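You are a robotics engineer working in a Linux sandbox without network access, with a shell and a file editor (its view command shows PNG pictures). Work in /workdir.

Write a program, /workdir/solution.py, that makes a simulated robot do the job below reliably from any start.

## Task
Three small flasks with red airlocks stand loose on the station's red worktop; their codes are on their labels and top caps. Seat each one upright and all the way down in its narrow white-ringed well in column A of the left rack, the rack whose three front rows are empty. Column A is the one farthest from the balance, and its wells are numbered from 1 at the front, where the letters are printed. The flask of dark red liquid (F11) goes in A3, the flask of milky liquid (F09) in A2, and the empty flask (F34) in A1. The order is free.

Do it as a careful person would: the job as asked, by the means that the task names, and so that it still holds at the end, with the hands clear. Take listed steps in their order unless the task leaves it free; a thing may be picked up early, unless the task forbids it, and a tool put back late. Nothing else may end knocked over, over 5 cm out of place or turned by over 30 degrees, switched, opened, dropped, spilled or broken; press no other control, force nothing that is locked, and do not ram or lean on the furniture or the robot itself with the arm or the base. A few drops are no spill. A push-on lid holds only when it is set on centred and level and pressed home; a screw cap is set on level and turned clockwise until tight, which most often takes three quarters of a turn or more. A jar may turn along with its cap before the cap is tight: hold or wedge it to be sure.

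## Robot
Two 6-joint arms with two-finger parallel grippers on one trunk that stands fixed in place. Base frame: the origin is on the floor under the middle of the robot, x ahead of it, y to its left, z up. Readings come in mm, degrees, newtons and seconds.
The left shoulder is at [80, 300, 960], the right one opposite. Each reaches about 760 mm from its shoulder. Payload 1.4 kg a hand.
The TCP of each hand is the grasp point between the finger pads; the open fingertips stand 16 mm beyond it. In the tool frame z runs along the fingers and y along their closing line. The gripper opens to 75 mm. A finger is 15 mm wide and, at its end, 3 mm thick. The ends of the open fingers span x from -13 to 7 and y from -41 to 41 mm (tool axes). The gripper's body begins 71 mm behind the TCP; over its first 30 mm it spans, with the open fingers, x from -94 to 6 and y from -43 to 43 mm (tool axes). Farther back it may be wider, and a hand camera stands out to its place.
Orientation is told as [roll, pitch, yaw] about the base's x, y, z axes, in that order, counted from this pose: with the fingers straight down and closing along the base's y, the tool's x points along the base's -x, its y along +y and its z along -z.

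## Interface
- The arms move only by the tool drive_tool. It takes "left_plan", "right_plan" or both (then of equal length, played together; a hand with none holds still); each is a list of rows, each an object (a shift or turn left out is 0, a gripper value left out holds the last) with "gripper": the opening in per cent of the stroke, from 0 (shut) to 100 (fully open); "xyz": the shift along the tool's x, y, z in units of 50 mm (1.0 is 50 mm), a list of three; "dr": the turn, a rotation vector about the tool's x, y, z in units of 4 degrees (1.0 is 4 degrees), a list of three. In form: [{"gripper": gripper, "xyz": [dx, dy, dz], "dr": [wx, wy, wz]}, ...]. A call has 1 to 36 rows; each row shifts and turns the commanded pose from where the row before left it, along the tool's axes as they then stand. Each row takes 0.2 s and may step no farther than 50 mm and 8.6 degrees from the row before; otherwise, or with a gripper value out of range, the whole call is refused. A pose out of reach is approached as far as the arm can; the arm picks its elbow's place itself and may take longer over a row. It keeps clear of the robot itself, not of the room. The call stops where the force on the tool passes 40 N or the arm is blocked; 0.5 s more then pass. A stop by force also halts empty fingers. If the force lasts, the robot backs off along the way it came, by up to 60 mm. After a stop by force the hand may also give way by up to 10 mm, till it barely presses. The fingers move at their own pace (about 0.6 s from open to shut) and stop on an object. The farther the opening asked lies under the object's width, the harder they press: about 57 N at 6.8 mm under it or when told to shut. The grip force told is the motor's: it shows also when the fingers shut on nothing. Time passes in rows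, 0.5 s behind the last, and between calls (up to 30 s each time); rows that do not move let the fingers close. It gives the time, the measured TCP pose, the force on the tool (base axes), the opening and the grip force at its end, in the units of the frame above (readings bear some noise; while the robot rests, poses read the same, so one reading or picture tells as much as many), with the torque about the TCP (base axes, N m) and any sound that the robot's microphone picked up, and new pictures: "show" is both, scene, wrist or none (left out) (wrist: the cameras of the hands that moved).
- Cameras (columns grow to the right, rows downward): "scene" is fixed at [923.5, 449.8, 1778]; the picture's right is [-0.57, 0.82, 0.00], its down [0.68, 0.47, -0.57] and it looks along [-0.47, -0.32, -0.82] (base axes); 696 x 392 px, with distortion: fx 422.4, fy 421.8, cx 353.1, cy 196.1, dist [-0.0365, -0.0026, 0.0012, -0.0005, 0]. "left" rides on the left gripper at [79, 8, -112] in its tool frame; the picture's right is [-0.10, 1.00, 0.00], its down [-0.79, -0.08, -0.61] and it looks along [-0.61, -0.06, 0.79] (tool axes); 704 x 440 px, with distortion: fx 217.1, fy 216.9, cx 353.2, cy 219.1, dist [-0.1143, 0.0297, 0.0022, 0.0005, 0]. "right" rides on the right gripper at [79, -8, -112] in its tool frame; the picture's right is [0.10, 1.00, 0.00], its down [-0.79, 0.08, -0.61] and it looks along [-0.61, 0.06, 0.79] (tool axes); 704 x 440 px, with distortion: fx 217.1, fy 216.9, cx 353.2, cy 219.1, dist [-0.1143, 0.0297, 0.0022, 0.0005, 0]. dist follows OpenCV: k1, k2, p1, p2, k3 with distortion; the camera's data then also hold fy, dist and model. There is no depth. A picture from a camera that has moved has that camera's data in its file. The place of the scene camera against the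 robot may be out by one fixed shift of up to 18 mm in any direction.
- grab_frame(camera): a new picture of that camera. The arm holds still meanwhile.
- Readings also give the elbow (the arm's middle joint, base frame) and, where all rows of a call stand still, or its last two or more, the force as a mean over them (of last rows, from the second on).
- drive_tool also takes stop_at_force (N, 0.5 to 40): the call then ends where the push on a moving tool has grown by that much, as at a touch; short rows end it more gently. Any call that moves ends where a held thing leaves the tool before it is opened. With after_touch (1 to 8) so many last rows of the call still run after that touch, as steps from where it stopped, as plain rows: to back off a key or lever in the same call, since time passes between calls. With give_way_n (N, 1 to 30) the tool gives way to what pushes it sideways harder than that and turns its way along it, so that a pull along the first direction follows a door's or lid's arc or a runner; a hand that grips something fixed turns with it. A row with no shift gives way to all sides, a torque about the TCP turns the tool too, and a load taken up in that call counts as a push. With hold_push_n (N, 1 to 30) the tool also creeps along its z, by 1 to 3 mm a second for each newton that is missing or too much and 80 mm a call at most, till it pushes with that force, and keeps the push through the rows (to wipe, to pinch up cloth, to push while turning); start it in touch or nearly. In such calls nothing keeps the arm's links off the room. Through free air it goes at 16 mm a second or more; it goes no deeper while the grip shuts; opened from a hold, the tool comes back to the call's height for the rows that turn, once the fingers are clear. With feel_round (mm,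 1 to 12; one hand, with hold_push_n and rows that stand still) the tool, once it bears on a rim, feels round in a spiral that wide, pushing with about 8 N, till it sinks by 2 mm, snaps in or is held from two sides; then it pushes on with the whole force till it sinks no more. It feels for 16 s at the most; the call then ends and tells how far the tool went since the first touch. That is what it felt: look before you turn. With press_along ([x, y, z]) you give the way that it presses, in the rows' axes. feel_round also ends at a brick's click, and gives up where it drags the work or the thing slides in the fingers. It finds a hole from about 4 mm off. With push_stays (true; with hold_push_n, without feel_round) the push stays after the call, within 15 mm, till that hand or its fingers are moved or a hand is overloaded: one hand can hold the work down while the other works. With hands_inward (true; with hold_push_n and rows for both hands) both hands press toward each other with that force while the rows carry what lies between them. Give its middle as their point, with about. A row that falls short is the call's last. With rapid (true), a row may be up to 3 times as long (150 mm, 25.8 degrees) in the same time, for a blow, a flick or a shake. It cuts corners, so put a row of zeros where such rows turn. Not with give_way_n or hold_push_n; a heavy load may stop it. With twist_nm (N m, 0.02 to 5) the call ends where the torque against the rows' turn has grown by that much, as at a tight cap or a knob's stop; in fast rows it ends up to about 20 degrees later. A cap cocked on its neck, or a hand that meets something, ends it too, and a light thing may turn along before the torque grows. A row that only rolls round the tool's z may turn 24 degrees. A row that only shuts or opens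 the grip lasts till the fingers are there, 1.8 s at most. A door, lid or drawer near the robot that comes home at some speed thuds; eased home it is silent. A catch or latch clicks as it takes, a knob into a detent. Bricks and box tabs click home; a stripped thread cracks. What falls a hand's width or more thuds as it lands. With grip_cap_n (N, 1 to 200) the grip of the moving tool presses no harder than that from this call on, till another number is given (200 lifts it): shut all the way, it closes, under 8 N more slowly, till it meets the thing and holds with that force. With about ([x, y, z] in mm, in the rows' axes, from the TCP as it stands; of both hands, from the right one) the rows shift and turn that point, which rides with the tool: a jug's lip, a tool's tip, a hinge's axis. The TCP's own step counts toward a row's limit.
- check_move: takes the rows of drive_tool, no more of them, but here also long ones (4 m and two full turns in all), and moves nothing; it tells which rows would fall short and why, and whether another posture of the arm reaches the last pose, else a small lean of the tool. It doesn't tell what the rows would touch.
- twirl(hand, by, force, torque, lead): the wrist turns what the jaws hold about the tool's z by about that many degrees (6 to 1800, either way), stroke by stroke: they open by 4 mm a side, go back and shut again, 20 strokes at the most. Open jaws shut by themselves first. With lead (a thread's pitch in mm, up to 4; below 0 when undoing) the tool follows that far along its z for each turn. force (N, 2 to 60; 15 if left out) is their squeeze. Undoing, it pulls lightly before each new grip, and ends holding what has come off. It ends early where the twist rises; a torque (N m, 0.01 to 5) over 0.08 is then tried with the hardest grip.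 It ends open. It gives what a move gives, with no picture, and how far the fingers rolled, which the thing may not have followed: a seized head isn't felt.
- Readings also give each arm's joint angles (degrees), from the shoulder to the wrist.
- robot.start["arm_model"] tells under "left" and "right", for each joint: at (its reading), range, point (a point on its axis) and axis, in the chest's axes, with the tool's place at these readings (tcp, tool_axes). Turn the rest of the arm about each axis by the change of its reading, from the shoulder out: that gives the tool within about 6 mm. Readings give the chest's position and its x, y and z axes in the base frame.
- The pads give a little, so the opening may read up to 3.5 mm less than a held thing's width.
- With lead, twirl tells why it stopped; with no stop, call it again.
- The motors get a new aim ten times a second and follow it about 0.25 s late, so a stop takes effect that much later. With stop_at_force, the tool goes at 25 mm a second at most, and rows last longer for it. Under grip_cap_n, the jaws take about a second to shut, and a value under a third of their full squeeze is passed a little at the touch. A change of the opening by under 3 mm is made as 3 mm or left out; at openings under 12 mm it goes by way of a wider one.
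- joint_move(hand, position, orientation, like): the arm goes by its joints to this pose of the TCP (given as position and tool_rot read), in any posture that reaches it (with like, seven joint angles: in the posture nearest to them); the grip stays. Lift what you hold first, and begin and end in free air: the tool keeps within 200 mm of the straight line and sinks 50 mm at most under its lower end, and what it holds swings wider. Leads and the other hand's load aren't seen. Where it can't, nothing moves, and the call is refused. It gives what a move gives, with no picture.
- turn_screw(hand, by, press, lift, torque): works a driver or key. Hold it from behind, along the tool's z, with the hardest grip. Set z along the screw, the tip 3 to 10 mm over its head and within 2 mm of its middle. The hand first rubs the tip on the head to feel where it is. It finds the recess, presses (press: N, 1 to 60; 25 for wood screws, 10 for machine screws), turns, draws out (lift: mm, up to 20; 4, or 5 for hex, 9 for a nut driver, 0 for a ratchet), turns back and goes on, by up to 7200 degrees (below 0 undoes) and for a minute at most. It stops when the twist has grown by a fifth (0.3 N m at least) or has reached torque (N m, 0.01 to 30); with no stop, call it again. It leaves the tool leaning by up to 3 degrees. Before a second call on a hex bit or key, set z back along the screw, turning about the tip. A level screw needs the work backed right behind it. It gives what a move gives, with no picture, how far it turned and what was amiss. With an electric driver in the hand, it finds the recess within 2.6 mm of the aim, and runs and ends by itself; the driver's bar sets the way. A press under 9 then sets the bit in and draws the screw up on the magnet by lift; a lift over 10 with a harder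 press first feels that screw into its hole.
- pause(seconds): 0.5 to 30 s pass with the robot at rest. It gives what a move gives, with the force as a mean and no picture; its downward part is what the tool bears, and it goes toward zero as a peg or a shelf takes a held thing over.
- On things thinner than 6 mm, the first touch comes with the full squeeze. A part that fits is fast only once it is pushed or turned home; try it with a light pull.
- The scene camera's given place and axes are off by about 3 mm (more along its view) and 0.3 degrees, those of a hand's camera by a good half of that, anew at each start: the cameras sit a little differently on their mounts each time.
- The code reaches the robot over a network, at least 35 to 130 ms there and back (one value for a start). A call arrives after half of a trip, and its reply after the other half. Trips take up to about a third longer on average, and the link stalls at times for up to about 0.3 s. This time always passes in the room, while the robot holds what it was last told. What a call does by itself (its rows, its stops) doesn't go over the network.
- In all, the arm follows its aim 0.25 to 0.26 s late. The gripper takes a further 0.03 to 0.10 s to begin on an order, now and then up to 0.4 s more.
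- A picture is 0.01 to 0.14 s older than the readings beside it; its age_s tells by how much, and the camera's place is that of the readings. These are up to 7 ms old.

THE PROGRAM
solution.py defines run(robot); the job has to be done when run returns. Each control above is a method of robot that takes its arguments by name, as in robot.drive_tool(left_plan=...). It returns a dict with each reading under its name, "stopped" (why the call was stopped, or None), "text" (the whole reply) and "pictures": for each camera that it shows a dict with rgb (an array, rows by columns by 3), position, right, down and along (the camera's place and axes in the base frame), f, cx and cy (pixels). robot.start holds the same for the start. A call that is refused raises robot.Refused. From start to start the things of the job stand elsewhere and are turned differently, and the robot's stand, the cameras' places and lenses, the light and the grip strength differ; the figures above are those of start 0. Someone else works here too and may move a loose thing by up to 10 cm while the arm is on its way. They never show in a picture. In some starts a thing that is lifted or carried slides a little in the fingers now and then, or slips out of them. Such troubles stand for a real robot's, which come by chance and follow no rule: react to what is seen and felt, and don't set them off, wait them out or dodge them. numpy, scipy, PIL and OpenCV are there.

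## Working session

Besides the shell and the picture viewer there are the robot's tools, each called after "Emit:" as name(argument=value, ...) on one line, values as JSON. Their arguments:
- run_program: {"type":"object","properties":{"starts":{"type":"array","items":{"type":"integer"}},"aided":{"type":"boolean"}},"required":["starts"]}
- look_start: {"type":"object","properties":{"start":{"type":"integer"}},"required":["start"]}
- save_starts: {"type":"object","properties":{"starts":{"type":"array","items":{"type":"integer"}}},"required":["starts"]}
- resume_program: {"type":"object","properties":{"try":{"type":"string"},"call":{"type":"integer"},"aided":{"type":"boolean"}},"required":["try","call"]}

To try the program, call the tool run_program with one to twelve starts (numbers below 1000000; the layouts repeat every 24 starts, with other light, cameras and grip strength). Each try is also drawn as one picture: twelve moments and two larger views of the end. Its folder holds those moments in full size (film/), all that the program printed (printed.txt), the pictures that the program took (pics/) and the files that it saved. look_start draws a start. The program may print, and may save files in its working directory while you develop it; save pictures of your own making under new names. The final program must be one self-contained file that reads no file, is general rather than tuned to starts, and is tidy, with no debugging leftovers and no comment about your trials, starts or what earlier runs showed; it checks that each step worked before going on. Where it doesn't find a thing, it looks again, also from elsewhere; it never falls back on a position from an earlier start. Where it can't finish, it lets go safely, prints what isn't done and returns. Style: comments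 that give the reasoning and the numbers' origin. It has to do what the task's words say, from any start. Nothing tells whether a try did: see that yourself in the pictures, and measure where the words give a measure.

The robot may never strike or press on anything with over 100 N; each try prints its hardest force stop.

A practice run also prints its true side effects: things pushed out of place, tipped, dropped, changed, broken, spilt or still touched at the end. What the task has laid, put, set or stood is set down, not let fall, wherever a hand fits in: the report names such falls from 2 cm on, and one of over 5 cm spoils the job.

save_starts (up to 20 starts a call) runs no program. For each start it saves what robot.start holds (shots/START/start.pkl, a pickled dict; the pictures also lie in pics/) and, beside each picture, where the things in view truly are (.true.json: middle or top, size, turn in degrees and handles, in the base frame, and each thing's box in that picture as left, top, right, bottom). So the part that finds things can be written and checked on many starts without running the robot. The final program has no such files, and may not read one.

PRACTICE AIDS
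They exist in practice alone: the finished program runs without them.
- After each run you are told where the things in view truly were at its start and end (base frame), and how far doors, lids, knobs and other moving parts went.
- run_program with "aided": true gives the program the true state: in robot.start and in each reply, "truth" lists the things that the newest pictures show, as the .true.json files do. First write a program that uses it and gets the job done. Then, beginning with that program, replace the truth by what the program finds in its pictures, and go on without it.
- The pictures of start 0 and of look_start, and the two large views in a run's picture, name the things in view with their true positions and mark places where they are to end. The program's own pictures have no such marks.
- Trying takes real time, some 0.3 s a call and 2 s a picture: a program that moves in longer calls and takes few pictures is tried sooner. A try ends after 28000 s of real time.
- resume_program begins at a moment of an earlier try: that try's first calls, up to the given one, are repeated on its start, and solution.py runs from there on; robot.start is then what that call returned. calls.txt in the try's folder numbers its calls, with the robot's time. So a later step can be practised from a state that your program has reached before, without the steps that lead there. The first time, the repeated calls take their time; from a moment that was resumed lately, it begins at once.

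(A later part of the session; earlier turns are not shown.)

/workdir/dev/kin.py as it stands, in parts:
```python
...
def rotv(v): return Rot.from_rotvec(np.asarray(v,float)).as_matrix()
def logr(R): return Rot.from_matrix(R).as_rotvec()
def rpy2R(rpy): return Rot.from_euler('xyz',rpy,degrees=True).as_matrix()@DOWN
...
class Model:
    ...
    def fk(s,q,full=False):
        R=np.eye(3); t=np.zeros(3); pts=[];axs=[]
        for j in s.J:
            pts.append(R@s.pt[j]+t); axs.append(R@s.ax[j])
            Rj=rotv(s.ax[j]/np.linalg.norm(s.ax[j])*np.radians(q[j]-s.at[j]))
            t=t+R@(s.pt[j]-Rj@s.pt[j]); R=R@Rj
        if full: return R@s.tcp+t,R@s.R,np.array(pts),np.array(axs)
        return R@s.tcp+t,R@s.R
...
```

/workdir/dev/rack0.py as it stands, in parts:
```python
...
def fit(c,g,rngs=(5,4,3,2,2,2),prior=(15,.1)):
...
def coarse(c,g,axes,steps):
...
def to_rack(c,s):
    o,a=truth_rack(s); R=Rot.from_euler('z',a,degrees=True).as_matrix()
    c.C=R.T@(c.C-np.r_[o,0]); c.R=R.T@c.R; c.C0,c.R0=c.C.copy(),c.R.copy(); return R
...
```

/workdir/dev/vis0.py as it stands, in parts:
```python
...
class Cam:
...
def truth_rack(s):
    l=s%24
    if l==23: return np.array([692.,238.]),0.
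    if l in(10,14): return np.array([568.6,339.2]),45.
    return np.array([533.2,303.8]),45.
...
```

Emit:
run_program(starts=[1,2,4,5,6,7,9,12,13,14,19,23])

```text
start 1: the program ran to its end; ended at 33 s after 16 calls; force stops 0; side effects: none; picture: runs/009_start1/film.png
truly, at the start (base frame, mm): small fermentation flask middle [582.0, -63.0, 939.0], turned -2.0 degrees; small fermentation flask middle [423.0, 100.0, 939.0], turned 46.0 degrees; left rack well A2 top [596.0, 367.0, 893.0], turned -45.0 degrees; small fermentation flask middle [345.0, 178.0, 939.0], turned 113.0 degrees; left rack well A1 top [533.0, 304.0, 893.0], turned -45.0 degrees; airlock middle [334.0, 173.0, 1041.0], turned 113.0 degrees; vent cap middle [334.0, 173.0, 1076.0], turned 113.0 degrees; left rack cable middle [500.0, 433.0, 907.0]; airlock middle [415.0, 108.0, 1044.0], turned 46.0 degrees; vent cap middle [415.0, 108.0, 1082.0], turned 46.0 degrees; airlock middle [582.0, -52.0, 1041.0], turned -2.0 degrees; vent cap middle [582.0, -52.0, 1077.0], turned -2.0 degrees
truly, at the end (base frame, mm): small fermentation flask middle [582.0, -63.0, 939.0], turned -2.0 degrees; small fermentation flask middle [423.0, 100.0, 939.0], turned 46.0 degrees; left rack well A2 top [596.0, 367.0, 893.0], turned -45.0 degrees; small fermentation flask middle [345.0, 178.0, 939.0], turned 113.0 degrees; left rack well A1 top [533.0, 304.0, 893.0], turned -45.0 degrees; vent cap middle [334.0, 173.0, 1076.0], turned 113.0 degrees; airlock middle [334.0, 173.0, 1041.0], turned 113.0 degrees; vent cap middle [415.0, 108.0, 1082.0], turned 46.0 degrees; airlock middle [415.0, 108.0, 1044.0], turned 46.0 degrees; vent cap middle [582.0, -52.0, 1077.0], turned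 -2.0 degrees; airlock middle [582.0, -52.0, 1041.0], turned -2.0 degrees; left rack cable middle [500.0, 433.0, 907.0]
truly, parts that move: balance tare key slides from 0 (shut) to 2 (open) mm: -0 at the start, -0 to -0 on the way, -0 at the end; balance power key slides from 0 (shut) to 2 (open) mm: -0 at the start, -0 to -0 on the way, -0 at the end; left coolant valve turns from 0 (shut) to 90 (open) degrees: 0 at the start, 0 to 0 on the way, 0 at the end

start 2: the program ran to its end; ended at 32 s after 16 calls; force stops 0; side effects: none; picture: runs/009_start2/film.png
truly, at the start (base frame, mm): small fermentation flask middle [543.0, -49.0, 939.0], turned -64.0 degrees; small fermentation flask middle [424.0, 9.0, 939.0], turned -109.0 degrees; small fermentation flask middle [291.0, 165.0, 939.0], turned -165.0 degrees; airlock middle [294.0, 154.0, 1041.0], turned -165.0 degrees; left rack cable middle [500.0, 433.0, 907.0]; vent cap middle [294.0, 154.0, 1076.0], turned -165.0 degrees; airlock middle [553.0, -44.0, 1041.0], turned -64.0 degrees; airlock middle [435.0, 5.0, 1044.0], turned -109.0 degrees; vent cap middle [553.0, -44.0, 1077.0], turned -64.0 degrees; vent cap middle [435.0, 5.0, 1082.0], turned -109.0 degrees
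truly, at the end (base frame, mm): small fermentation flask middle [543.0, -49.0, 939.0], turned -64.0 degrees; small fermentation flask middle [424.0, 9.0, 939.0], turned -109.0 degrees; small fermentation flask middle [291.0, 165.0, 939.0], turned -165.0 degrees; vent cap middle [294.0, 154.0, 1076.0], turned -165.0 degrees; airlock middle [294.0, 154.0, 1041.0], turned -165.0 degrees; vent cap middle [435.0, 5.0, 1082.0], turned -109.0 degrees; airlock middle [435.0, 5.0, 1044.0], turned -109.0 degrees; vent cap middle [553.0, -44.0, 1077.0], turned -64.0 degrees; left coolant valve middle [416.0, 390.0, 890.0], turned to 0.0 degrees (shut 0.0, open 90.0); airlock middle [553.0, -44.0, 1041.0], turned -64.0 degrees; left rack cable middle [500.0, 433.0, 907.0]
truly, parts that move: left coolant valve turns from 0 (shut) to 90 (open) degrees: 0 at the start, 0 to 0 on the way, 0 at the end; balance tare key slides from 0 (shut) to 2 (open) mm: -0 at the start, -0 to -0 on the way, -0 at the end

start 4: the program ran to its end; ended at 33 s after 16 calls; force stops 0; side effects: none; picture: runs/009_start4/film.png
truly, at the start (base frame, mm): small fermentation flask middle [577.0, -110.0, 939.0], turned 77.0 degrees; small fermentation flask middle [517.0, -7.0, 939.0], turned 159.0 degrees; left rack well A2 top [596.0, 367.0, 893.0], turned -45.0 degrees; small fermentation flask middle [295.0, 162.0, 939.0], turned 16.0 degrees; left rack well A1 top [533.0, 304.0, 893.0], turned -45.0 degrees; airlock middle [292.0, 173.0, 1041.0], turned 16.0 degrees; vent cap middle [292.0, 173.0, 1076.0], turned 16.0 degrees; left rack cable middle [500.0, 433.0, 907.0]; airlock middle [566.0, -107.0, 1041.0], turned 77.0 degrees; vent cap middle [566.0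, -107.0, 1077.0], turned 77.0 degrees; airlock middle [513.0, -18.0, 1044.0], turned 159.0 degrees; vent cap middle [513.0, -18.0, 1082.0], turned 159.0 degrees
truly, at the end (base frame, mm): small fermentation flask middle [577.0, -110.0, 939.0], turned 77.0 degrees; small fermentation flask middle [517.0, -7.0, 939.0], turned 159.0 degrees; left rack well A2 top [596.0, 367.0, 893.0], turned -45.0 degrees; small fermentation flask middle [295.0, 162.0, 939.0], turned 16.0 degrees; left rack well A1 top [533.0, 304.0, 893.0], turned -45.0 degrees; vent cap middle [292.0, 173.0, 1076.0], turned 16.0 degrees; airlock middle [292.0, 173.0, 1041.0], turned 16.0 degrees; vent cap middle [513.0, -18.0, 1082.0], turned 159.0 degrees; airlock middle [513.0, -18.0, 1044.0], turned 159.0 degrees; vent cap middle [566.0, -107.0, 1077.0], turned 77.0 degrees; airlock middle [566.0, -107.0, 1041.0], turned 77.0 degrees; left rack cable middle [500.0, 433.0, 907.0]
truly, parts that move: left coolant valve turns from 0 (shut) to 90 (open) degrees: 0 at the start, 0 to 0 on the way, 0 at the end; balance tare key slides from 0 (shut) to 2 (open) mm: -0 at the start, -0 to -0 on the way, -0 at the end

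start 5: the program ran to its end; ended at 33 s after 16 calls; force stops 0; side effects: none; picture: runs/009_start5/film.png
truly, at the start (base frame, mm): small fermentation flask middle [537.0, -116.0, 939.0], turned 111.0 degrees; small fermentation flask middle [543.0, 127.0, 939.0], turned -75.0 degrees; left rack well A2 top [596.0, 367.0, 893.0], turned -45.0 degrees; small fermentation flask middle [306.0, 130.0, 939.0], turned -2.0 degrees; left rack well A1 top [533.0, 304.0, 893.0], turned -45.0 degrees; airlock middle [306.0, 141.0, 1041.0], turned -2.0 degrees; left rack cable middle [500.0, 433.0, 907.0]; vent cap middle [306.0, 141.0, 1076.0], turned -2.0 degrees; airlock middle [526.0, -120.0, 1041.0], turned 111.0 degrees; vent cap middle [526.0, -120.0, 1077.0], turned 111.0 degrees; airlock middle [554.0, 130.0, 1044.0], turned -75.0 degrees; vent cap middle [554.0, 130.0, 1082.0], turned -75.0 degrees
truly, at the end (base frame, mm): small fermentation flask middle [537.0, -116.0, 939.0], turned 111.0 degrees; small fermentation flask middle [543.0, 127.0, 939.0], turned -75.0 degrees; small fermentation flask middle [306.0, 130.0, 939.0], turned -2.0 degrees; left rack well A1 top [533.0, 304.0, 893.0], turned -45.0 degrees; vent cap middle [306.0, 141.0, 1076.0], turned -2.0 degrees; airlock middle [306.0, 141.0, 1041.0], turned -2.0 degrees; vent cap middle [554.0, 130.0, 1082.0], turned -75.0 degrees; airlock middle [554.0, 130.0, 1044.0], turned -75.0 degrees; vent cap middle [526.0, -120.0, 1077.0], turned 111.0 degrees; airlock middle [526.0, -120.0, 1041.0], turned 111.0 degrees; left rack cable middle [500.0, 433.0, 907.0]
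truly, parts that move: left coolant valve turns from 0 (shut) to 90 (open) degrees: 0 at the start, 0 to 0 on the way, 0 at the end; balance tare key slides from 0 (shut) to 2 (open) mm: -0 at the start, -0 to -0 on the way, -0 at the end

start 6: the program ran to its end; ended at 33 s after 16 calls; force stops 0; side effects: none; picture: runs/009_start6/film.png
truly, at the start (base frame, mm): small fermentation flask middle [485.0, -76.0, 939.0], turned -17.0 degrees; small fermentation flask middle [463.0, 129.0, 939.0], turned -72.0 degrees; small fermentation flask middle [379.0, 256.0, 939.0], turned -143.0 degrees; left coolant valve middle [416.0, 390.0, 890.0], turned to 0.0 degrees (shut 0.0, open 90.0); left rack cable middle [500.0, 433.0, 907.0]; airlock middle [385.0, 247.0, 1041.0], turned -143.0 degrees; vent cap middle [385.0, 247.0, 1076.0], turned -143.0 degrees; airlock middle [488.0, -65.0, 1041.0], turned -17.0 degrees; vent cap middle [488.0, -65.0, 1077.0], turned -17.0 degrees; airlock middle [474.0, 133.0, 1044.0], turned -72.0 degrees; vent cap middle [474.0, 133.0, 1082.0], turned -72.0 degrees
truly, at the end (base frame, mm): small fermentation flask middle [485.0, -76.0, 939.0], turned -17.0 degrees; small fermentation flask middle [463.0, 129.0, 939.0], turned -72.0 degrees; small fermentation flask middle [379.0, 256.0, 939.0], turned -143.0 degrees; left rack well A1 top [533.0, 304.0, 893.0], turned -45.0 degrees; vent cap middle [385.0, 247.0, 1076.0], turned -143.0 degrees; airlock middle [385.0, 247.0, 1041.0], turned -143.0 degrees; vent cap middle [474.0, 133.0, 1082.0], turned -72.0 degrees; airlock middle [474.0, 133.0, 1044.0], turned -72.0 degrees; vent cap middle [488.0, -65.0, 1077.0], turned -17.0 degrees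; airlock middle [488.0, -65.0, 1041.0], turned -17.0 degrees; left coolant valve middle [416.0, 390.0, 890.0], turned to 0.0 degrees (shut 0.0, open 90.0); left rack cable middle [500.0, 433.0, 907.0]
truly, parts that move: left coolant valve turns from 0 (shut) to 90 (open) degrees: 0 at the start, 0 to 0 on the way, 0 at the end; balance tare key slides from 0 (shut) to 2 (open) mm: -0 at the start, -0 to -0 on the way, -0 at the end; balance power key slides from 0 (shut) to 2 (open) mm: -0 at the start, -0 to -0 on the way, -0 at the end

start 7: the program ran to its end; ended at 32 s after 16 calls; force stops 0; side effects: none; picture: runs/009_start7/film.png
truly, at the start (base frame, mm): small fermentation flask middle [549.0, -125.0, 939.0], turned -140.0 degrees; small fermentation flask middle [514.0, 125.0, 939.0], turned -68.0 degrees; small fermentation flask middle [368.0, 98.0, 939.0], turned -130.0 degrees; left rack well A1 top [533.0, 304.0, 893.0], turned -45.0 degrees; left coolant valve middle [416.0, 390.0, 890.0], turned to 0.0 degrees (shut 0.0, open 90.0); left rack cable middle [500.0, 433.0, 907.0]; airlock middle [376.0, 91.0, 1041.0], turned -130.0 degrees; airlock middle [556.0, -134.0, 1041.0], turned -140.0 degrees; vent cap middle [376.0, 91.0, 1076.0], turned -130.0 degrees; vent cap middle [556.0, -134.0, 1077.0], turned -140.0 degrees; airlock middle [525.0, 129.0, 1044.0], turned -68.0 degrees; vent cap middle [525.0, 129.0, 1082.0], turned -68.0 degrees
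truly, at the end (base frame, mm): small fermentation flask middle [549.0, -125.0, 939.0], turned -140.0 degrees; small fermentation flask middle [514.0, 125.0, 939.0], turned -68.0 degrees; small fermentation flask middle [368.0, 98.0, 939.0], turned -130.0 degrees; vent cap middle [376.0, 91.0, 1076.0], turned -130.0 degrees; airlock middle [376.0, 91.0, 1041.0], turned -130.0 degrees; vent cap middle [525.0, 129.0, 1082.0], turned -68.0 degrees; airlock middle [525.0, 129.0, 1044.0], turned -68.0 degrees; vent cap middle [556.0, -134.0, 1077.0], turned -140.0 degrees; left coolant valve middle [416.0, 390.0, 890.0], turned to 0.0 degrees (shut 0.0, open 90.0); airlock middle [556.0, -134.0, 1041.0], turned -140.0 degrees; left rack cable middle [500.0, 433.0, 907.0]
truly, parts that move: left coolant valve turns from 0 (shut) to 90 (open) degrees: 0 at the start, 0 to 0 on the way, 0 at the end; balance tare key slides from 0 (shut) to 2 (open) mm: -0 at the start, -0 to -0 on the way, -0 at the end

start 9: the program ran to its end; ended at 32 s after 16 calls; force stops 0; side effects: none; picture: runs/009_start9/film.png
truly, at the start (base frame, mm): small fermentation flask middle [693.0, -27.0, 939.0], turned -44.0 degrees; left rack well A3 top [659.0, 430.0, 893.0], turned -45.0 degrees; small fermentation flask middle [430.0, -16.0, 939.0], turned -148.0 degrees; left rack well A2 top [596.0, 367.0, 893.0], turned -45.0 degrees; small fermentation flask middle [430.0, 201.0, 939.0], turned -171.0 degrees; left coolant valve middle [416.0, 390.0, 890.0], turned to 0.0 degrees (shut 0.0, open 90.0); airlock middle [432.0, 190.0, 1041.0], turned -171.0 degrees; left rack cable middle [500.0, 433.0, 907.0]; vent cap middle [432.0, 190.0, 1076.0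], turned -171.0 degrees; airlock middle [436.0, -25.0, 1044.0], turned -148.0 degrees; vent cap middle [436.0, -25.0, 1082.0], turned -148.0 degrees; airlock middle [701.0, -19.0, 1041.0], turned -44.0 degrees
truly, at the end (base frame, mm): small fermentation flask middle [693.0, -27.0, 939.0], turned -44.0 degrees; left rack well A3 top [659.0, 430.0, 893.0], turned -45.0 degrees; small fermentation flask middle [430.0, -16.0, 939.0], turned -148.0 degrees; left rack well A2 top [596.0, 367.0, 893.0], turned -45.0 degrees; small fermentation flask middle [430.0, 201.0, 939.0], turned -171.0 degrees; left rack well A1 top [533.0, 304.0, 893.0], turned -45.0 degrees; vent cap middle [432.0, 190.0, 1076.0], turned -171.0 degrees; airlock middle [432.0, 190.0, 1041.0], turned -171.0 degrees; vent cap middle [436.0, -25.0, 1082.0], turned -148.0 degrees; airlock middle [436.0, -25.0, 1044.0], turned -148.0 degrees; left coolant valve middle [416.0, 390.0, 890.0], turned to 0.0 degrees (shut 0.0, open 90.0); left rack cable middle [500.0, 433.0, 907.0]; vent cap middle [701.0, -19.0, 1077.0], turned -44.0 degrees
truly, parts that move: left coolant valve turns from 0 (shut) to 90 (open) degrees: 0 at the start, 0 to 0 on the way, 0 at the end

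start 12: the program ran to its end; ended at 33 s after 16 calls; force stops 0; side effects: none; picture: runs/009_start12/film.png
truly, at the start (base frame, mm): small fermentation flask middle [651.0, 20.0, 939.0], turned 44.0 degrees; left rack well A3 top [659.0, 430.0, 893.0], turned -45.0 degrees; small fermentation flask middle [379.0, 29.0, 939.0], turned -22.0 degrees; left rack well A2 top [596.0, 367.0, 893.0], turned -45.0 degrees; small fermentation flask middle [521.0, 140.0, 939.0], turned -70.0 degrees; left rack well A1 top [533.0, 304.0, 893.0], turned -45.0 degrees; left coolant valve middle [416.0, 390.0, 890.0], turned to 0.0 degrees (shut 0.0, open 90.0); left rack cable middle [500.0, 433.0, 907.0]; airlock middle [383.0, 40.0, 1044.0], turned -22.0 degrees; airlock middle [531.0, 144.0, 1041.0], turned -70.0 degrees; vent cap middle [531.0, 144.0, 1076.0], turned -70.0 degrees; vent cap middle [383.0, 40.0, 1082.0], turned -22.0 degrees; airlock middle [643.0, 28.0, 1041.0], turned 44.0 degrees
truly, at the end (base frame, mm): small fermentation flask middle [651.0, 20.0, 939.0], turned 44.0 degrees; left rack well A3 top [659.0, 430.0, 893.0], turned -45.0 degrees; small fermentation flask middle [379.0, 29.0, 939.0], turned -22.0 degrees; left rack well A2 top [596.0, 367.0, 893.0], turned -45.0 degrees; small fermentation flask middle [521.0, 140.0, 939.0], turned -70.0 degrees; left rack well A1 top [533.0, 304.0, 893.0], turned -45.0 degrees; vent cap middle [383.0, 40.0, 1082.0], turned -22.0 degrees; airlock middle [383.0, 40.0, 1044.0], turned -22.0 degrees; vent cap middle [531.0, 144.0, 1076.0], turned -70.0 degrees; airlock middle [531.0, 144.0, 1041.0], turned -70.0 degrees; left coolant valve middle [416.0, 390.0, 890.0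], turned to 0.0 degrees (shut 0.0, open 90.0); vent cap middle [643.0, 28.0, 1077.0], turned 44.0 degrees; airlock middle [643.0, 28.0, 1041.0], turned 44.0 degrees; left rack cable middle [500.0, 433.0, 907.0]
truly, parts that move: left coolant valve turns from 0 (shut) to 90 (open) degrees: 0 at the start, 0 to 0 on the way, 0 at the end; balance tare key slides from 0 (shut) to 2 (open) mm: -0 at the start, -0 to -0 on the way, -0 at the end

start 13: the program ran to its end; ended at 32 s after 16 calls; force stops 0; side effects: none; picture: runs/009_start13/film.png
truly, at the start (base frame, mm): small fermentation flask middle [731.0, -98.0, 939.0], turned 52.0 degrees; small fermentation flask middle [453.0, -34.0, 939.0], turned -68.0 degrees; small fermentation flask middle [461.0, 139.0, 939.0], turned -121.0 degrees; left coolant valve middle [416.0, 390.0, 890.0], turned to 0.0 degrees (shut 0.0, open 90.0); left rack cable middle [500.0, 433.0, 907.0]; airlock middle [471.0, 133.0, 1041.0], turned -121.0 degrees; vent cap middle [471.0, 133.0, 1076.0], turned -121.0 degrees; airlock middle [464.0, -30.0, 1044.0], turned -68.0 degrees; vent cap middle [464.0, -30.0, 1082.0], turned -68.0 degrees; airlock middle [722.0, -91.0, 1041.0], turned 52.0 degrees; vent cap middle [722.0, -91.0, 1077.0], turned 52.0 degrees
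truly, at the end (base frame, mm): small fermentation flask middle [731.0, -98.0, 939.0], turned 52.0 degrees; small fermentation flask middle [453.0, -34.0, 939.0], turned -68.0 degrees; small fermentation flask middle [461.0, 139.0, 939.0], turned -121.0 degrees; vent cap middle [471.0, 133.0, 1076.0], turned -121.0 degrees; airlock middle [471.0, 133.0, 1041.0], turned -121.0 degrees; vent cap middle [464.0, -30.0, 1082.0], turned -68.0 degrees; airlock middle [464.0, -30.0, 1044.0], turned -68.0 degrees; left coolant valve middle [416.0, 390.0, 890.0], turned to 0.0 degrees (shut 0.0, open 90.0); left rack cable middle [500.0, 433.0, 907.0]
truly, parts that move: left coolant valve turns from 0 (shut) to 90 (open) degrees: 0 at the start, 0 to 0 on the way, 0 at the end; balance tare key slides from 0 (shut) to 2 (open) mm: -0 at the start, -0 to -0 on the way, -0 at the end

start 14: the program ran to its end; ended at 34 s after 16 calls; force stops 0; side effects: none; picture: runs/009_start14/film.png
truly, at the start (base frame, mm): small fermentation flask middle [523.0, -47.0, 939.0], turned -86.0 degrees; left rack well A3 top [694.0, 465.0, 893.0], turned -45.0 degrees; small fermentation flask middle [562.0, 87.0, 939.0], turned -163.0 degrees; left rack well A2 top [631.0, 402.0, 893.0], turned -45.0 degrees; small fermentation flask middle [444.0, 197.0, 939.0], turned -105.0 degrees; left rack well A1 top [569.0, 339.0, 893.0], turned -45.0 degrees; left coolant valve middle [451.0, 425.0, 890.0], turned to 0.0 degrees (shut 0.0, open 90.0); airlock middle [455.0, 194.0, 1041.0], turned -105.0 degrees; vent cap middle [455.0, 194.0, 1076.0], turned -105.0 degrees; left rack cable middle [536.0, 468.0, 907.0]; airlock middle [534.0, -46.0, 1041.0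], turned -86.0 degrees; vent cap middle [534.0, -46.0, 1077.0], turned -86.0 degrees; airlock middle [566.0, 76.0, 1044.0], turned -163.0 degrees; vent cap middle [566.0, 76.0, 1082.0], turned -163.0 degrees
truly, at the end (base frame, mm): small fermentation flask middle [523.0, -47.0, 939.0], turned -86.0 degrees; left rack well A3 top [694.0, 465.0, 893.0], turned -45.0 degrees; small fermentation flask middle [562.0, 87.0, 939.0], turned -163.0 degrees; left rack well A2 top [631.0, 402.0, 893.0], turned -45.0 degrees; small fermentation flask middle [444.0, 197.0, 939.0], turned -105.0 degrees; vent cap middle [455.0, 194.0, 1076.0], turned -105.0 degrees; airlock middle [455.0, 194.0, 1041.0], turned -105.0 degrees; vent cap middle [566.0, 76.0, 1082.0], turned -163.0 degrees; airlock middle [566.0, 76.0, 1044.0], turned -163.0 degrees; vent cap middle [534.0, -46.0, 1077.0], turned -86.0 degrees; airlock middle [534.0, -46.0, 1041.0], turned -86.0 degrees; left coolant valve middle [451.0, 425.0, 890.0], turned to 0.0 degrees (shut 0.0, open 90.0); left rack cable middle [536.0, 468.0, 907.0]
truly, parts that move: left coolant valve turns from 0 (shut) to 90 (open) degrees: 0 at the start, 0 to 0 on the way, 0 at the end

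start 19: the program ran to its end; ended at 33 s after 16 calls; force stops 0; side effects: none; picture: runs/009_start19/film.png
truly, at the start (base frame, mm): small fermentation flask middle [462.0, 1.0, 939.0], turned 177.0 degrees; small fermentation flask middle [509.0, 113.0, 939.0], turned 74.0 degrees; small fermentation flask middle [414.0, 201.0, 939.0], turned 104.0 degrees; airlock middle [403.0, 198.0, 1041.0], turned 104.0 degrees; left rack cable middle [500.0, 433.0, 907.0]; vent cap middle [403.0, 198.0, 1076.0], turned 104.0 degrees; airlock middle [498.0, 116.0, 1044.0], turned 74.0 degrees; vent cap middle [498.0, 116.0, 1082.0], turned 74.0 degrees; airlock middle [461.0, -10.0, 1041.0], turned 177.0 degrees; vent cap middle [461.0, -10.0, 1077.0], turned 177.0 degrees
truly, at the end (base frame, mm): small fermentation flask middle [462.0, 1.0, 939.0], turned 177.0 degrees; small fermentation flask middle [509.0, 113.0, 939.0], turned 74.0 degrees; small fermentation flask middle [414.0, 201.0, 939.0], turned 104.0 degrees; left rack well A1 top [533.0, 304.0, 893.0], turned -45.0 degrees; vent cap middle [403.0, 198.0, 1076.0], turned 104.0 degrees; airlock middle [403.0, 198.0, 1041.0], turned 104.0 degrees; vent cap middle [498.0, 116.0, 1082.0], turned 74.0 degrees; airlock middle [498.0, 116.0, 1044.0], turned 74.0 degrees; vent cap middle [461.0, -10.0, 1077.0], turned 177.0 degrees; airlock middle [461.0, -10.0, 1041.0], turned 177.0 degrees; left rack cable middle [500.0, 433.0, 907.0]
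truly, parts that move: left coolant valve turns from 0 (shut) to 90 (open) degrees: 0 at the start, 0 to 0 on the way, 0 at the end; balance tare key slides from 0 (shut) to 2 (open) mm: -0 at the start, -0 to -0 on the way, -0 at the end

start 23: the program ran to its end; ended at 33 s after 16 calls; force stops 0; side effects: none; picture: runs/009_start23/film.png
truly, at the start (base frame, mm): small fermentation flask middle [493.0, -96.0, 939.0], turned -173.0 degrees; small fermentation flask middle [396.0, 157.0, 939.0], turned 23.0 degrees; small fermentation flask middle [461.0, 296.0, 939.0], turned 152.0 degrees; left rack well A1 top [692.0, 238.0, 893.0], turned -90.0 degrees; airlock middle [456.0, 286.0, 1041.0], turned 152.0 degrees; vent cap middle [456.0, 286.0, 1076.0], turned 152.0 degrees; airlock middle [494.0, -107.0, 1041.0], turned -173.0 degrees; airlock middle [392.0, 167.0, 1044.0], turned 23.0 degrees; vent cap middle [494.0, -107.0, 1077.0], turned -173.0 degrees; left coolant valve middle [670.0, 382.0, 890.0], turned to 0.0 degrees (shut 0.0, open 90.0); vent cap middle [392.0, 167.0, 1082.0], turned 23.0 degrees; balance test key middle [683.0, -491.0, 928.0], slid to -0.0 (shut 0.0, open 2.0); balance log key middle [680.0, -520.0, 916.0], slid to -0.0 (shut 0.0, open 2.0); left rack cable middle [760.0, 352.0, 907.0]; balance middle [795.0, -410.0, 920.0], turned -90.0 degrees
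truly, at the end (base frame, mm): small fermentation flask middle [493.0, -96.0, 939.0], turned -173.0 degrees; small fermentation flask middle [396.0, 157.0, 939.0], turned 23.0 degrees; left rack well A2 top [781.0, 238.0, 893.0], turned -90.0 degrees; small fermentation flask middle [461.0, 296.0, 939.0], turned 152.0 degrees; left rack well A1 top [692.0, 238.0, 893.0], turned -90.0 degrees; vent cap middle [392.0, 167.0, 1082.0], turned 23.0 degrees; airlock middle [392.0, 167.0, 1044.0], turned 23.0 degrees; vent cap middle [456.0, 286.0, 1076.0], turned 152.0 degrees; airlock middle [456.0, 286.0, 1041.0], turned 152.0 degrees; vent cap middle [494.0, -107.0, 1077.0], turned -173.0 degrees; airlock middle [494.0, -107.0, 1041.0], turned -173.0 degrees; balance power key middle [683.0, -331.0, 928.0], slid to -0.0 (shut 0.0, open 2.0)
truly, parts that move: left coolant valve turns from 0 (shut) to 90 (open) degrees: 0 at the start, 0 to 0 on the way, 0 at the end; balance test key slides from 0 (shut) to 2 (open) mm: -0 at the start, -0 to -0 on the way, -0 at the end; balance log key slides from 0 (shut) to 2 (open) mm: -0 at the start, -0 to -0 on the way, -0 at the end; balance power key slides from 0 (shut) to 2 (open) mm: -0 at the start, -0 to -0 on the way, -0 at the end; balance tare key slides from 0 (shut) to 2 (open) mm: -0 at the start, -0 to -0 on the way, -0 at the end
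```

```bash
cd /workdir
cat > dev/errs2.py <<'E'
import sys; sys.path.insert(0,'dev')
from rack0 import *
np.set_printoptions(precision=1,suppress=True,linewidth=170)
g=pickle.load(open('dev/g.pkl','rb'))[0]; g['w'][:,1]+=2; g['b'][:,1]+=2; g['pitch']=89.1
OUT={}
for s in [1,2,4,5,6,7,9,12,13,14,19,23]:
    L=pickle.load(open(f'runs/009_start{s}/log.pkl','rb')); last={}
    for i,e in enumerate(L):
        if e['tag']!='v': continue
        sd=e['side']; c=Cam(e['r']['pictures'][sd]); Rr=to_rack(c,s)
        tcp=Rr.T@(np.array(e['r'][sd+'_position'])-np.r_[truth_rack(s)[0],0]); Rt=Rr.T@rpy2R(e['r'][sd+'_tool_rot'])
        if sd in last:
            dR=rotv(Rt@last[sd]); c.C=tcp+dR@(c.C-tcp); c.R=dR@c.R; st=[np.arange(-2,2.1,.7)]*3
        else: st=[np.arange(-7,7.1,1),np.arange(-7,7.1,1),np.arange(-7.5,7.6,1.5)]
        ax=np.array([np.r_[np.cross(a,c.C-tcp),a] for a in c.R.T])*np.pi/180
        coarse(c,g,ax,st)
        r=fit(c,g); dR=c.R@c.R0.T; t2=c.C+dR@(tcp-c.C0)
        if sd not in last: last[sd]=Rt.T@logr(dR)
        OUT[s,i]=dict(side=sd,q=np.array(e['r'][sd+'_joint angles']),dp=Rr@(t2-tcp),dr=Rr@logr(dR),frac=r['frac'],tot=r['tot'],C=c.C,R=c.R,Rt=Rr@Rt)
        if s in (1,2,4,13): print(s,sd[0],OUT[s,i]['q'][[0,1,3,4,5,6]],'frac %.2f'%r['frac'],r['tot'],'tcp err',Rr@(t2-tcp),'rot tool',Rt.T@np.degrees(logr(dR)))
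pickle.dump(OUT,open('dev/errs2.pkl','wb'))
E
time python3 dev/errs2.py
```

```text
1 r [ 39.9 -11.7  69.3  77.8  90.1   0.3] frac 0.47 966 tcp err [ 6.1 -1.5 -1.3] rot tool [-0.   3.6 -1.3]
1 r [ 13.6 -28.7  94.9  60.2  76.8  -9.7] frac 0.44 828 tcp err [ 3.5  6.7 -2.8] rot tool [-0.6  3.  -0.5]
1 r [20.  13.1 68.4 30.5 89.8 -0.1] frac 0.53 921 tcp err [ 7.8 -0.7 -6.7] rot tool [-0.4  3.4 -1.2]
1 l [  0.5 -12.   67.5  82.6  90.1   0.5] frac 0.56 1064 tcp err [-1.4  2.3 12.3] rot tool [-0.2 -1.4 -0.3]
1 l [ 34.7 -13.   68.7  82.5  89.7  -0.1] frac 0.54 1046 tcp err [-0.6 -2.6 11.5] rot tool [-1.1 -1.2  0.3]
1 l [34.9  8.9 55.4 64.3 89.9  0.1] frac 0.60 665 tcp err [-1.9 -3.4 10.1] rot tool [-1.  -1.   0.7]
1 l [ 42.8  32.7  36.8  46.9 120.1  13.4] frac 0.68 429 tcp err [-2.8 -4.1  9.5] rot tool [-0.8 -1.   0.7]
1 l [-20.4  35.3  44.   28.4  55.3 -10.6] frac 0.52 422 tcp err [-4.9  3.8 11.1] rot tool [-0.3 -1.2 -0. ]
1 l [-12.9  21.9  57.6  43.   67.4 -13.2] frac 0.62 811 tcp err [-4.5  3.5 12.8] rot tool [-0.7 -1.1 -0. ]
1 l [-0.2  8.2 70.5 51.1 89.5 -0.3] frac 0.61 1018 tcp err [-3.7  0.6 13. ] rot tool [-0.5 -1.3 -0.1]
1 l [ 25.4 -27.7  97.9  53.9  90.4  -0.1] frac 0.55 976 tcp err [-1.1 -1.  12.7] rot tool [-0.8 -1.2  0.4]
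2 r [ 40.  -11.9  69.8  77.6  90.1   0.2] frac 0.54 963 tcp err [-3.8  1.9  5.2] rot tool [-0.9  1.1  2.7]
2 r [ 13.5 -28.7  95.2  60.   76.7  -9.7] frac 0.48 827 tcp err [-3.2  6.4  5.4] rot tool [-1.2  0.6  2.8]
2 r [19.8 12.3 69.8 30.4 89.7 -0.3] frac 0.58 906 tcp err [-1.8  1.   1.8] rot tool [-1.2  1.   2.6]
2 l [ -0.1 -11.6  67.5  82.8  89.8  -0.3] frac 0.56 1059 tcp err [-2.3 -2.7 -3.9] rot tool [ 2.   4.3 -1.4]
2 l [ 34.9 -12.   67.3  82.8  90.4   0.7] frac 0.58 1058 tcp err [ 0.7 12.4 -3.7] rot tool [ 1.6  4.2 -1.3]
2 l [34.7  9.3 54.5 64.1 89.9 -0.5] frac 0.64 761 tcp err [ 2.2 13.7 -7.6] rot tool [ 1.6  4.3 -0.9]
2 l [ 42.3  32.5  36.3  46.4 119.4  13. ] frac 0.69 531 tcp err [  9.2  10.5 -12.8] rot tool [0.5 4.4 1.9]
2 l [-20.2  35.2  43.9  28.6  55.5 -10.5] frac 0.60 528 tcp err [  1.4  -1.5 -11. ] rot tool [ 2.2  3.2 -3.7]
2 l [-13.2  22.6  56.9  43.8  67.1 -13.8] frac 0.65 883 tcp err [-2.   0.1 -7.4] rot tool [ 2.3  3.5 -3.1]
2 l [-0.2  8.5 70.7 50.7 89.7 -0.3] frac 0.59 1037 tcp err [-2.3  0.5 -6.5] rot tool [ 1.6  4.4 -1.3]
2 l [ 24.7 -27.3  97.3  54.3  89.8   0. ] frac 0.59 975 tcp err [ 1.7  8.1 -8.8] rot tool [ 1.6  4.3 -1.1]
4 r [ 40.3 -11.6  68.8  78.1  90.3   0.3] frac 0.47 961 tcp err [ 0.8 -0.2  3.2] rot tool [-0.2 -0.1 -1. ]
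4 r [ 13.  -28.5  94.7  60.4  76.6  -9.7] frac 0.40 836 tcp err [-1.3  3.2  7.4] rot tool [-0.1 -0.1 -0.9]
4 r [19.9 12.8 68.8 30.6 89.9 -0.2] frac 0.46 913 tcp err [-1.5  1.5  5.5] rot tool [-0.1  0.2 -0.9]
4 l [  0.  -12.1  67.6  82.9  90.2   0. ] frac 0.57 1065 tcp err [-0.9 -0.2 14.4] rot tool [-0.6 -2.1 -4. ]
4 l [ 34.7 -12.2  67.8  83.4  89.9  -0.3] frac 0.58 1052 tcp err [-1.3 -3.9 13.7] rot tool [-0.9 -2.2 -3.6]
4 l [35.1  9.6 54.  64.9 90.1  0.4] frac 0.64 701 tcp err [-4.2 -5.3 13.7] rot tool [-0.7 -2.1 -3.4]
4 l [ 42.3  32.   37.   46.6 119.8  13.3] frac 0.70 449 tcp err [-4.4 -4.6 14.6] rot tool [-0.4 -1.8 -4.1]
4 l [-20.4  34.6  45.1  28.2  55.1 -10.6] frac 0.53 347 tcp err [-4.1 -1.6 14.3] rot tool [-0.8 -1.3 -3. ]
4 l [-13.1  22.1  57.5  43.   67.3 -13.3] frac 0.66 797 tcp err [-4.9 -0.2 15.3] rot tool [-1.2 -1.5 -3.3]
4 l [-0.6  8.1 71.4 50.  89.1 -0.6] frac 0.63 1015 tcp err [-2.8 -1.8 14.8] rot tool [-0.8 -2.  -3.8]
4 l [ 24.6 -27.1  97.   54.2  89.5  -0.3] frac 0.57 984 tcp err [-2.  -3.  14.7] rot tool [-0.8 -2.1 -3.7]
13 r [ 39.2 -11.6  68.9  78.1  89.6  -0.3] frac 0.49 963 tcp err [-1.2  3.1  2.7] rot tool [-1.2  1.7 -0.4]
13 r [ 12.7 -28.8  94.1  61.2  76.4  -9.9] frac 0.45 837 tcp err [-2.4  6.   4.1] rot tool [-1.7  1.  -0. ]
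13 r [19.8 12.6 69.  30.4 89.7 -0.2] frac 0.58 920 tcp err [1.3 1.  0.2] rot tool [-1.5  1.5 -0.4]
13 l [  0.  -12.2  68.4  82.3  90.    0.1] frac 0.61 1063 tcp err [-4.4 -0.5  6.2] rot tool [-0.   1.  -3.9]
13 l [ 34.3 -11.9  66.7  83.5  89.7  -0.4] frac 0.56 1055 tcp err [-2.6  4.9  3.7] rot tool [-0.5  1.  -3.6]
13 l [34.9  9.  55.1 64.4 90.2  0. ] frac 0.63 759 tcp err [-3.5  4.4  1.9] rot tool [-0.5  1.2 -3.3]
13 l [ 42.6  32.5  36.4  46.8 120.1  13.3] frac 0.72 513 tcp err [-0.8  1.7 -0.5] rot tool [-0.6  1.  -2.3]
13 l [-20.5  35.1  44.6  28.2  55.3 -10.9] frac 0.59 445 tcp err [-3.4  1.   0.2] rot tool [-0.   0.8 -4.7]
13 l [-12.9  22.3  57.8  42.3  67.4 -13.5] frac 0.64 832 tcp err [-4.9  1.8  3.3] rot tool [-0.1  1.  -4.4]
13 l [-0.1  8.4 70.6 50.7 89.9 -0.2] frac 0.60 1027 tcp err [-4.6  0.4  3.9] rot tool [-0.3  1.1 -3.9]
13 l [ 24.  -27.6  97.7  54.2  89.2  -0.5] frac 0.60 974 tcp err [-2.5  2.5  2.3] rot tool [-0.5  1.  -3.5]
real	0m14.685s
user	0m14.741s
sys	0m0.112s
```

```bash
cd /workdir; cat > dev/errs3.py <<'E'
import sys,pickle; sys.path.insert(0,'dev')
from kin import *
np.set_printoptions(precision=1,suppress=True,linewidth=170)
O=pickle.load(open('dev/errs2.pkl','rb'))
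def skew(v): return np.array([[0,-v[2],v[1]],[v[2],0,-v[0]],[-v[1],v[0],0]])
for mode in ['joint','joint+tool','joint+tool+base','all']:
  allres=[];X=[]
  for s in [1,2,4,5,6,7,9,12,13,14,19,23]:
    st=pickle.load(open(f'shots/{s}/start.pkl','rb')); M=Model(st,'left'); A=[];y=[]
    for (s2,i),o in O.items():
        if s2!=s or o['side']!='left': continue
        p,R,pts,axs=M.fk(o['q'],True); d=np.pi/180
        J=np.r_[np.cross(axs,p-pts).T*d,axs.T]
        T=np.block([[R,np.zeros((3,3))],[np.zeros((3,3)),R]])
        B=np.block([[np.eye(3),-skew(p-pts[0])*d],[np.zeros((3,3)),np.eye(3)]])
        tau=np.array([np.cross(axs[j],(pts[5]+p)/2-pts[j])[2] for j in range(6)])/300
        A.append(np.c_[J,T,B,J*tau]); y.append(np.r_[o['dp'],np.degrees(o['dr'])])
    A=np.concatenate(A); y=np.concatenate(y); w=np.tile([1,1,1,5,5,5],len(y)//6)
    sig=np.r_[[2]*6,[5]*3,[2]*3,[5]*3,[.5]*3,[1]*6]
    if mode=='joint': sig[6:]=1e-6
    if mode=='joint+tool': sig[12:]=1e-6
    if mode=='joint+tool+base': sig[18:]=1e-6
    x=np.linalg.solve((A*w[:,None]).T@(A*w[:,None])+np.diag(1/sig**2),(A*w[:,None]).T@(w*y))
    res=(y-A@x).reshape(-1,6); allres.append(res); X.append(x)
    if mode in('joint','all'): print(s,x[sig>1e-3],'rms',res.std(0))
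  allres=np.array(allres); print(mode,np.sqrt((allres**2).mean((0,1))).round(2))
  if mode in('joint','all'): print(allres.mean(0))
E
python3 dev/errs3.py
```

```text
1 [ 0.2  0.3 -2.7  1.3  0.6 -0. ] rms [2.3 3.6 1.4 0.7 0.1 0.1]
2 [-1.5  2.8 -4.   5.5 -2.5  0.2] rms [1.7 6.5 3.4 0.4 0.2 0.1]
4 [ 0.3 -0.2 -2.3  0.5  0.9  3.9] rms [2.1 2.6 1.7 0.3 0.1 0.2]
5 [-1.7  2.  -4.4  2.8 -3.3  1.9] rms [2.3 1.9 2.6 0.5 0.1 0.2]
6 [ 1.4 -1.5 -1.5 -0.9  3.9 -0.4] rms [3.7 7.  4.9 0.4 0.2 0.2]
7 [-0.8  0.6 -2.5  2.  -1.1  2.7] rms [1.8 1.7 1.2 0.4 0.1 0.2]
9 [ 0.  -0.5 -2.3  0.1  0.6  2.9] rms [2.5 3.5 2.4 0.3 0.1 0.1]
12 [-0.   0.3 -1.8  1.2  0.   0.2] rms [1.7 1.3 0.8 0.4 0.1 0.2]
13 [-0.5  0.9 -2.6  2.9  0.   3.4] rms [1.3 1.1 1.4 0.4 0.1 0.1]
14 [-0.4  0.7 -2.6  2.1  0.2  2.1] rms [1.7 1.3 1.3 0.4 0.1 0.1]
19 [ 0.   1.2 -3.1  1.4 -0.4 -1.8] rms [2.1 1.3 1.9 0.6 0.1 0.1]
23 [ 2.5 -6.9 10.1 -9.4 10.1  1.5] rms [13.9 23.  17.8  2.6  2.2  2.8]
joint [5.7 7.6 5.8 0.9 0.9 0.9]
[[-0.9 -1.7  1.8 -0.2 -0.4  0. ]
 [ 0.7 -3.   2.2  0.  -0.3  0.3]
 [-0.7 -2.  -0.9  0.5 -0.5 -0.1]
 [ 1.2 -3.5 -2.7  1.  -0.1  0.1]
 [-3.6  0.6 -1.9 -0.9 -0.3  0.3]
 [-2.9  1.3 -0.1 -0.3 -0.4  0.4]
 [-2.7 -0.7 -0.4  0.  -0.2 -0. ]
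 [ 0.2  3.7  1.7 -0.2 -0.  -0.4]]
joint+tool [3.2 7.  2.4 0.6 0.5 0.8]
joint+tool+base [2.5 6.6 2.2 0.6 0.5 0.8]
1 [-0.2  0.5  0.6 -1.   0.2 -0.1 -3.   2.  -3.4 -0.1 -0.6 -0.1 -2.3 -2.4  6.7  0.1 -1.2  0.   0.  -0.3  0.1 -0.2 -0.2  0. ] rms [0.9 0.9 0.5 0.2 0.1 0.1]
2 [-0.8 -0.9  0.7  4.6 -2.2  0.3 -1.7  0.5 -6.   0.2 -0.8 -0.3 20.   0.1  2.9  0.1  0.1  0.1  0.  -0.2  0.  -0.9 -0.3  0. ] rms [0.8 1.  0.4 0.2 0.1 0.1]
4 [ 0.1 -0.2 -0.2 -1.6  1.   2.  -2.1 -0.  -1.9  0.2 -0.4 -2.  -5.  -1.7  6.7  0.1 -0.4 -0.   0.  -0.2 -0.4 -0.2 -0.3 -0. ] rms [1.  0.7 0.4 0.1 0.1 0.1]
5 [-0.9 -0.1  1.   0.2 -2.9  1.2 -5.5  2.2 -1.   0.2 -0.4 -1.4  4.3  3.2  6.6  0.2 -0.7  0.1  0.  -0.3  0.1 -0.4 -0.4 -0. ] rms [1.1 0.7 0.5 0.1 0.1 0.2]
6 [  0.4   0.3  -0.6  -3.3   3.4  -0.7  -3.3   1.9  -4.9  -0.1  -0.7   0.5 -15.3  -8.5   5.7  -0.2  -0.4  -0.    0.   -0.2  -0.1  -0.5  -0.3  -0. ] rms [1.3 0.9 0.9 0.1 0.1 0.2]
7 [-0.4 -0.2  0.2  0.3 -0.7  1.5 -2.2  1.8 -1.5  0.3 -0.3 -1.7  1.4  0.5  4.6  0.2 -0.6  0.   0.  -0.2 -0.1 -0.5 -0.3  0. ] rms [1.2 1.3 0.6 0.2 0.1 0.1]
9 [-0.2 -0.2  0.2 -2.1  0.7  1.3 -2.7  1.6 -2.7  0.3 -0.6 -1.5 -7.8 -3.5  7.1  0.  -0.3  0.   0.  -0.3  0.1 -0.3 -0.1 -0. ] rms [1.1 1.1 0.6 0.1 0.1 0.1]
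12 [-0.1 -0.4  0.2 -0.1  0.1  0.1 -2.9  1.5 -0.5  0.2 -0.5 -0.3 -0.5 -0.8  4.4  0.2 -0.4  0.   0.  -0.3 -0.2 -0.5 -0.5  0. ] rms [1.  1.2 0.6 0.2 0.1 0.1]
13 [-0.3 -0.   0.2  1.4 -0.2  1.8 -0.1  0.4 -4.9 -0.1 -0.4 -1.9  6.3  0.1  4.3  0.2 -0.6  0.   0.  -0.2 -0.1 -0.3 -0.6  0. ] rms [0.7 0.6 0.5 0.1 0.1 0.1]
14 [-0.1  0.1 -0.5  0.9  0.5  1.  -1.7  2.6 -3.7  0.1 -0.6 -1.4  3.2 -0.9  4.3  0.1 -0.4  0.   0.  -0.1 -0.5 -0.2 -0.4 -0. ] rms [0.9 0.9 0.6 0.2 0.1 0.1]
19 [-0.2  0.4  0.3 -0.2 -0.6 -0.9 -5.1  0.3  0.7  0.2 -0.7  0.9  1.4 -0.4  6.   0.1 -0.9  0.   0.  -0.2 -0.2 -0.4 -0.4  0. ] rms [0.9 0.7 0.6 0.2 0.1 0.1]
23 [ -1.3  -1.3   0.2   3.1  -0.7  -1.3   2.4   7.1 -17.1  -9.   -7.3   0.4   4.5 -18.4 -16.   -0.3   1.    0.1   0.   -1.2   4.6  -0.4  -3.1  -0.1] rms [ 7.9 22.2  7.   1.9  1.7  2.6]
all [2.5 6.5 2.1 0.6 0.5 0.8]
[[-0.3 -0.2 -0.7 -0.2 -0.1 -0. ]
 [ 0.6 -0.9  0.2 -0.  -0.1  0.2]
 [-0.9 -0.8 -1.   0.3 -0.3 -0.2]
 [ 1.7 -1.9  0.2  0.1  0.1  0.1]
 [-1.1 -1.3  0.2 -0.2 -0.   0.2]
 [-0.8  0.5  0.3  0.2 -0.1  0.3]
 [-0.5 -0.3 -0.6 -0.   0.  -0.1]
 [ 1.5  4.7  1.5 -0.3  0.3 -0.5]]
```

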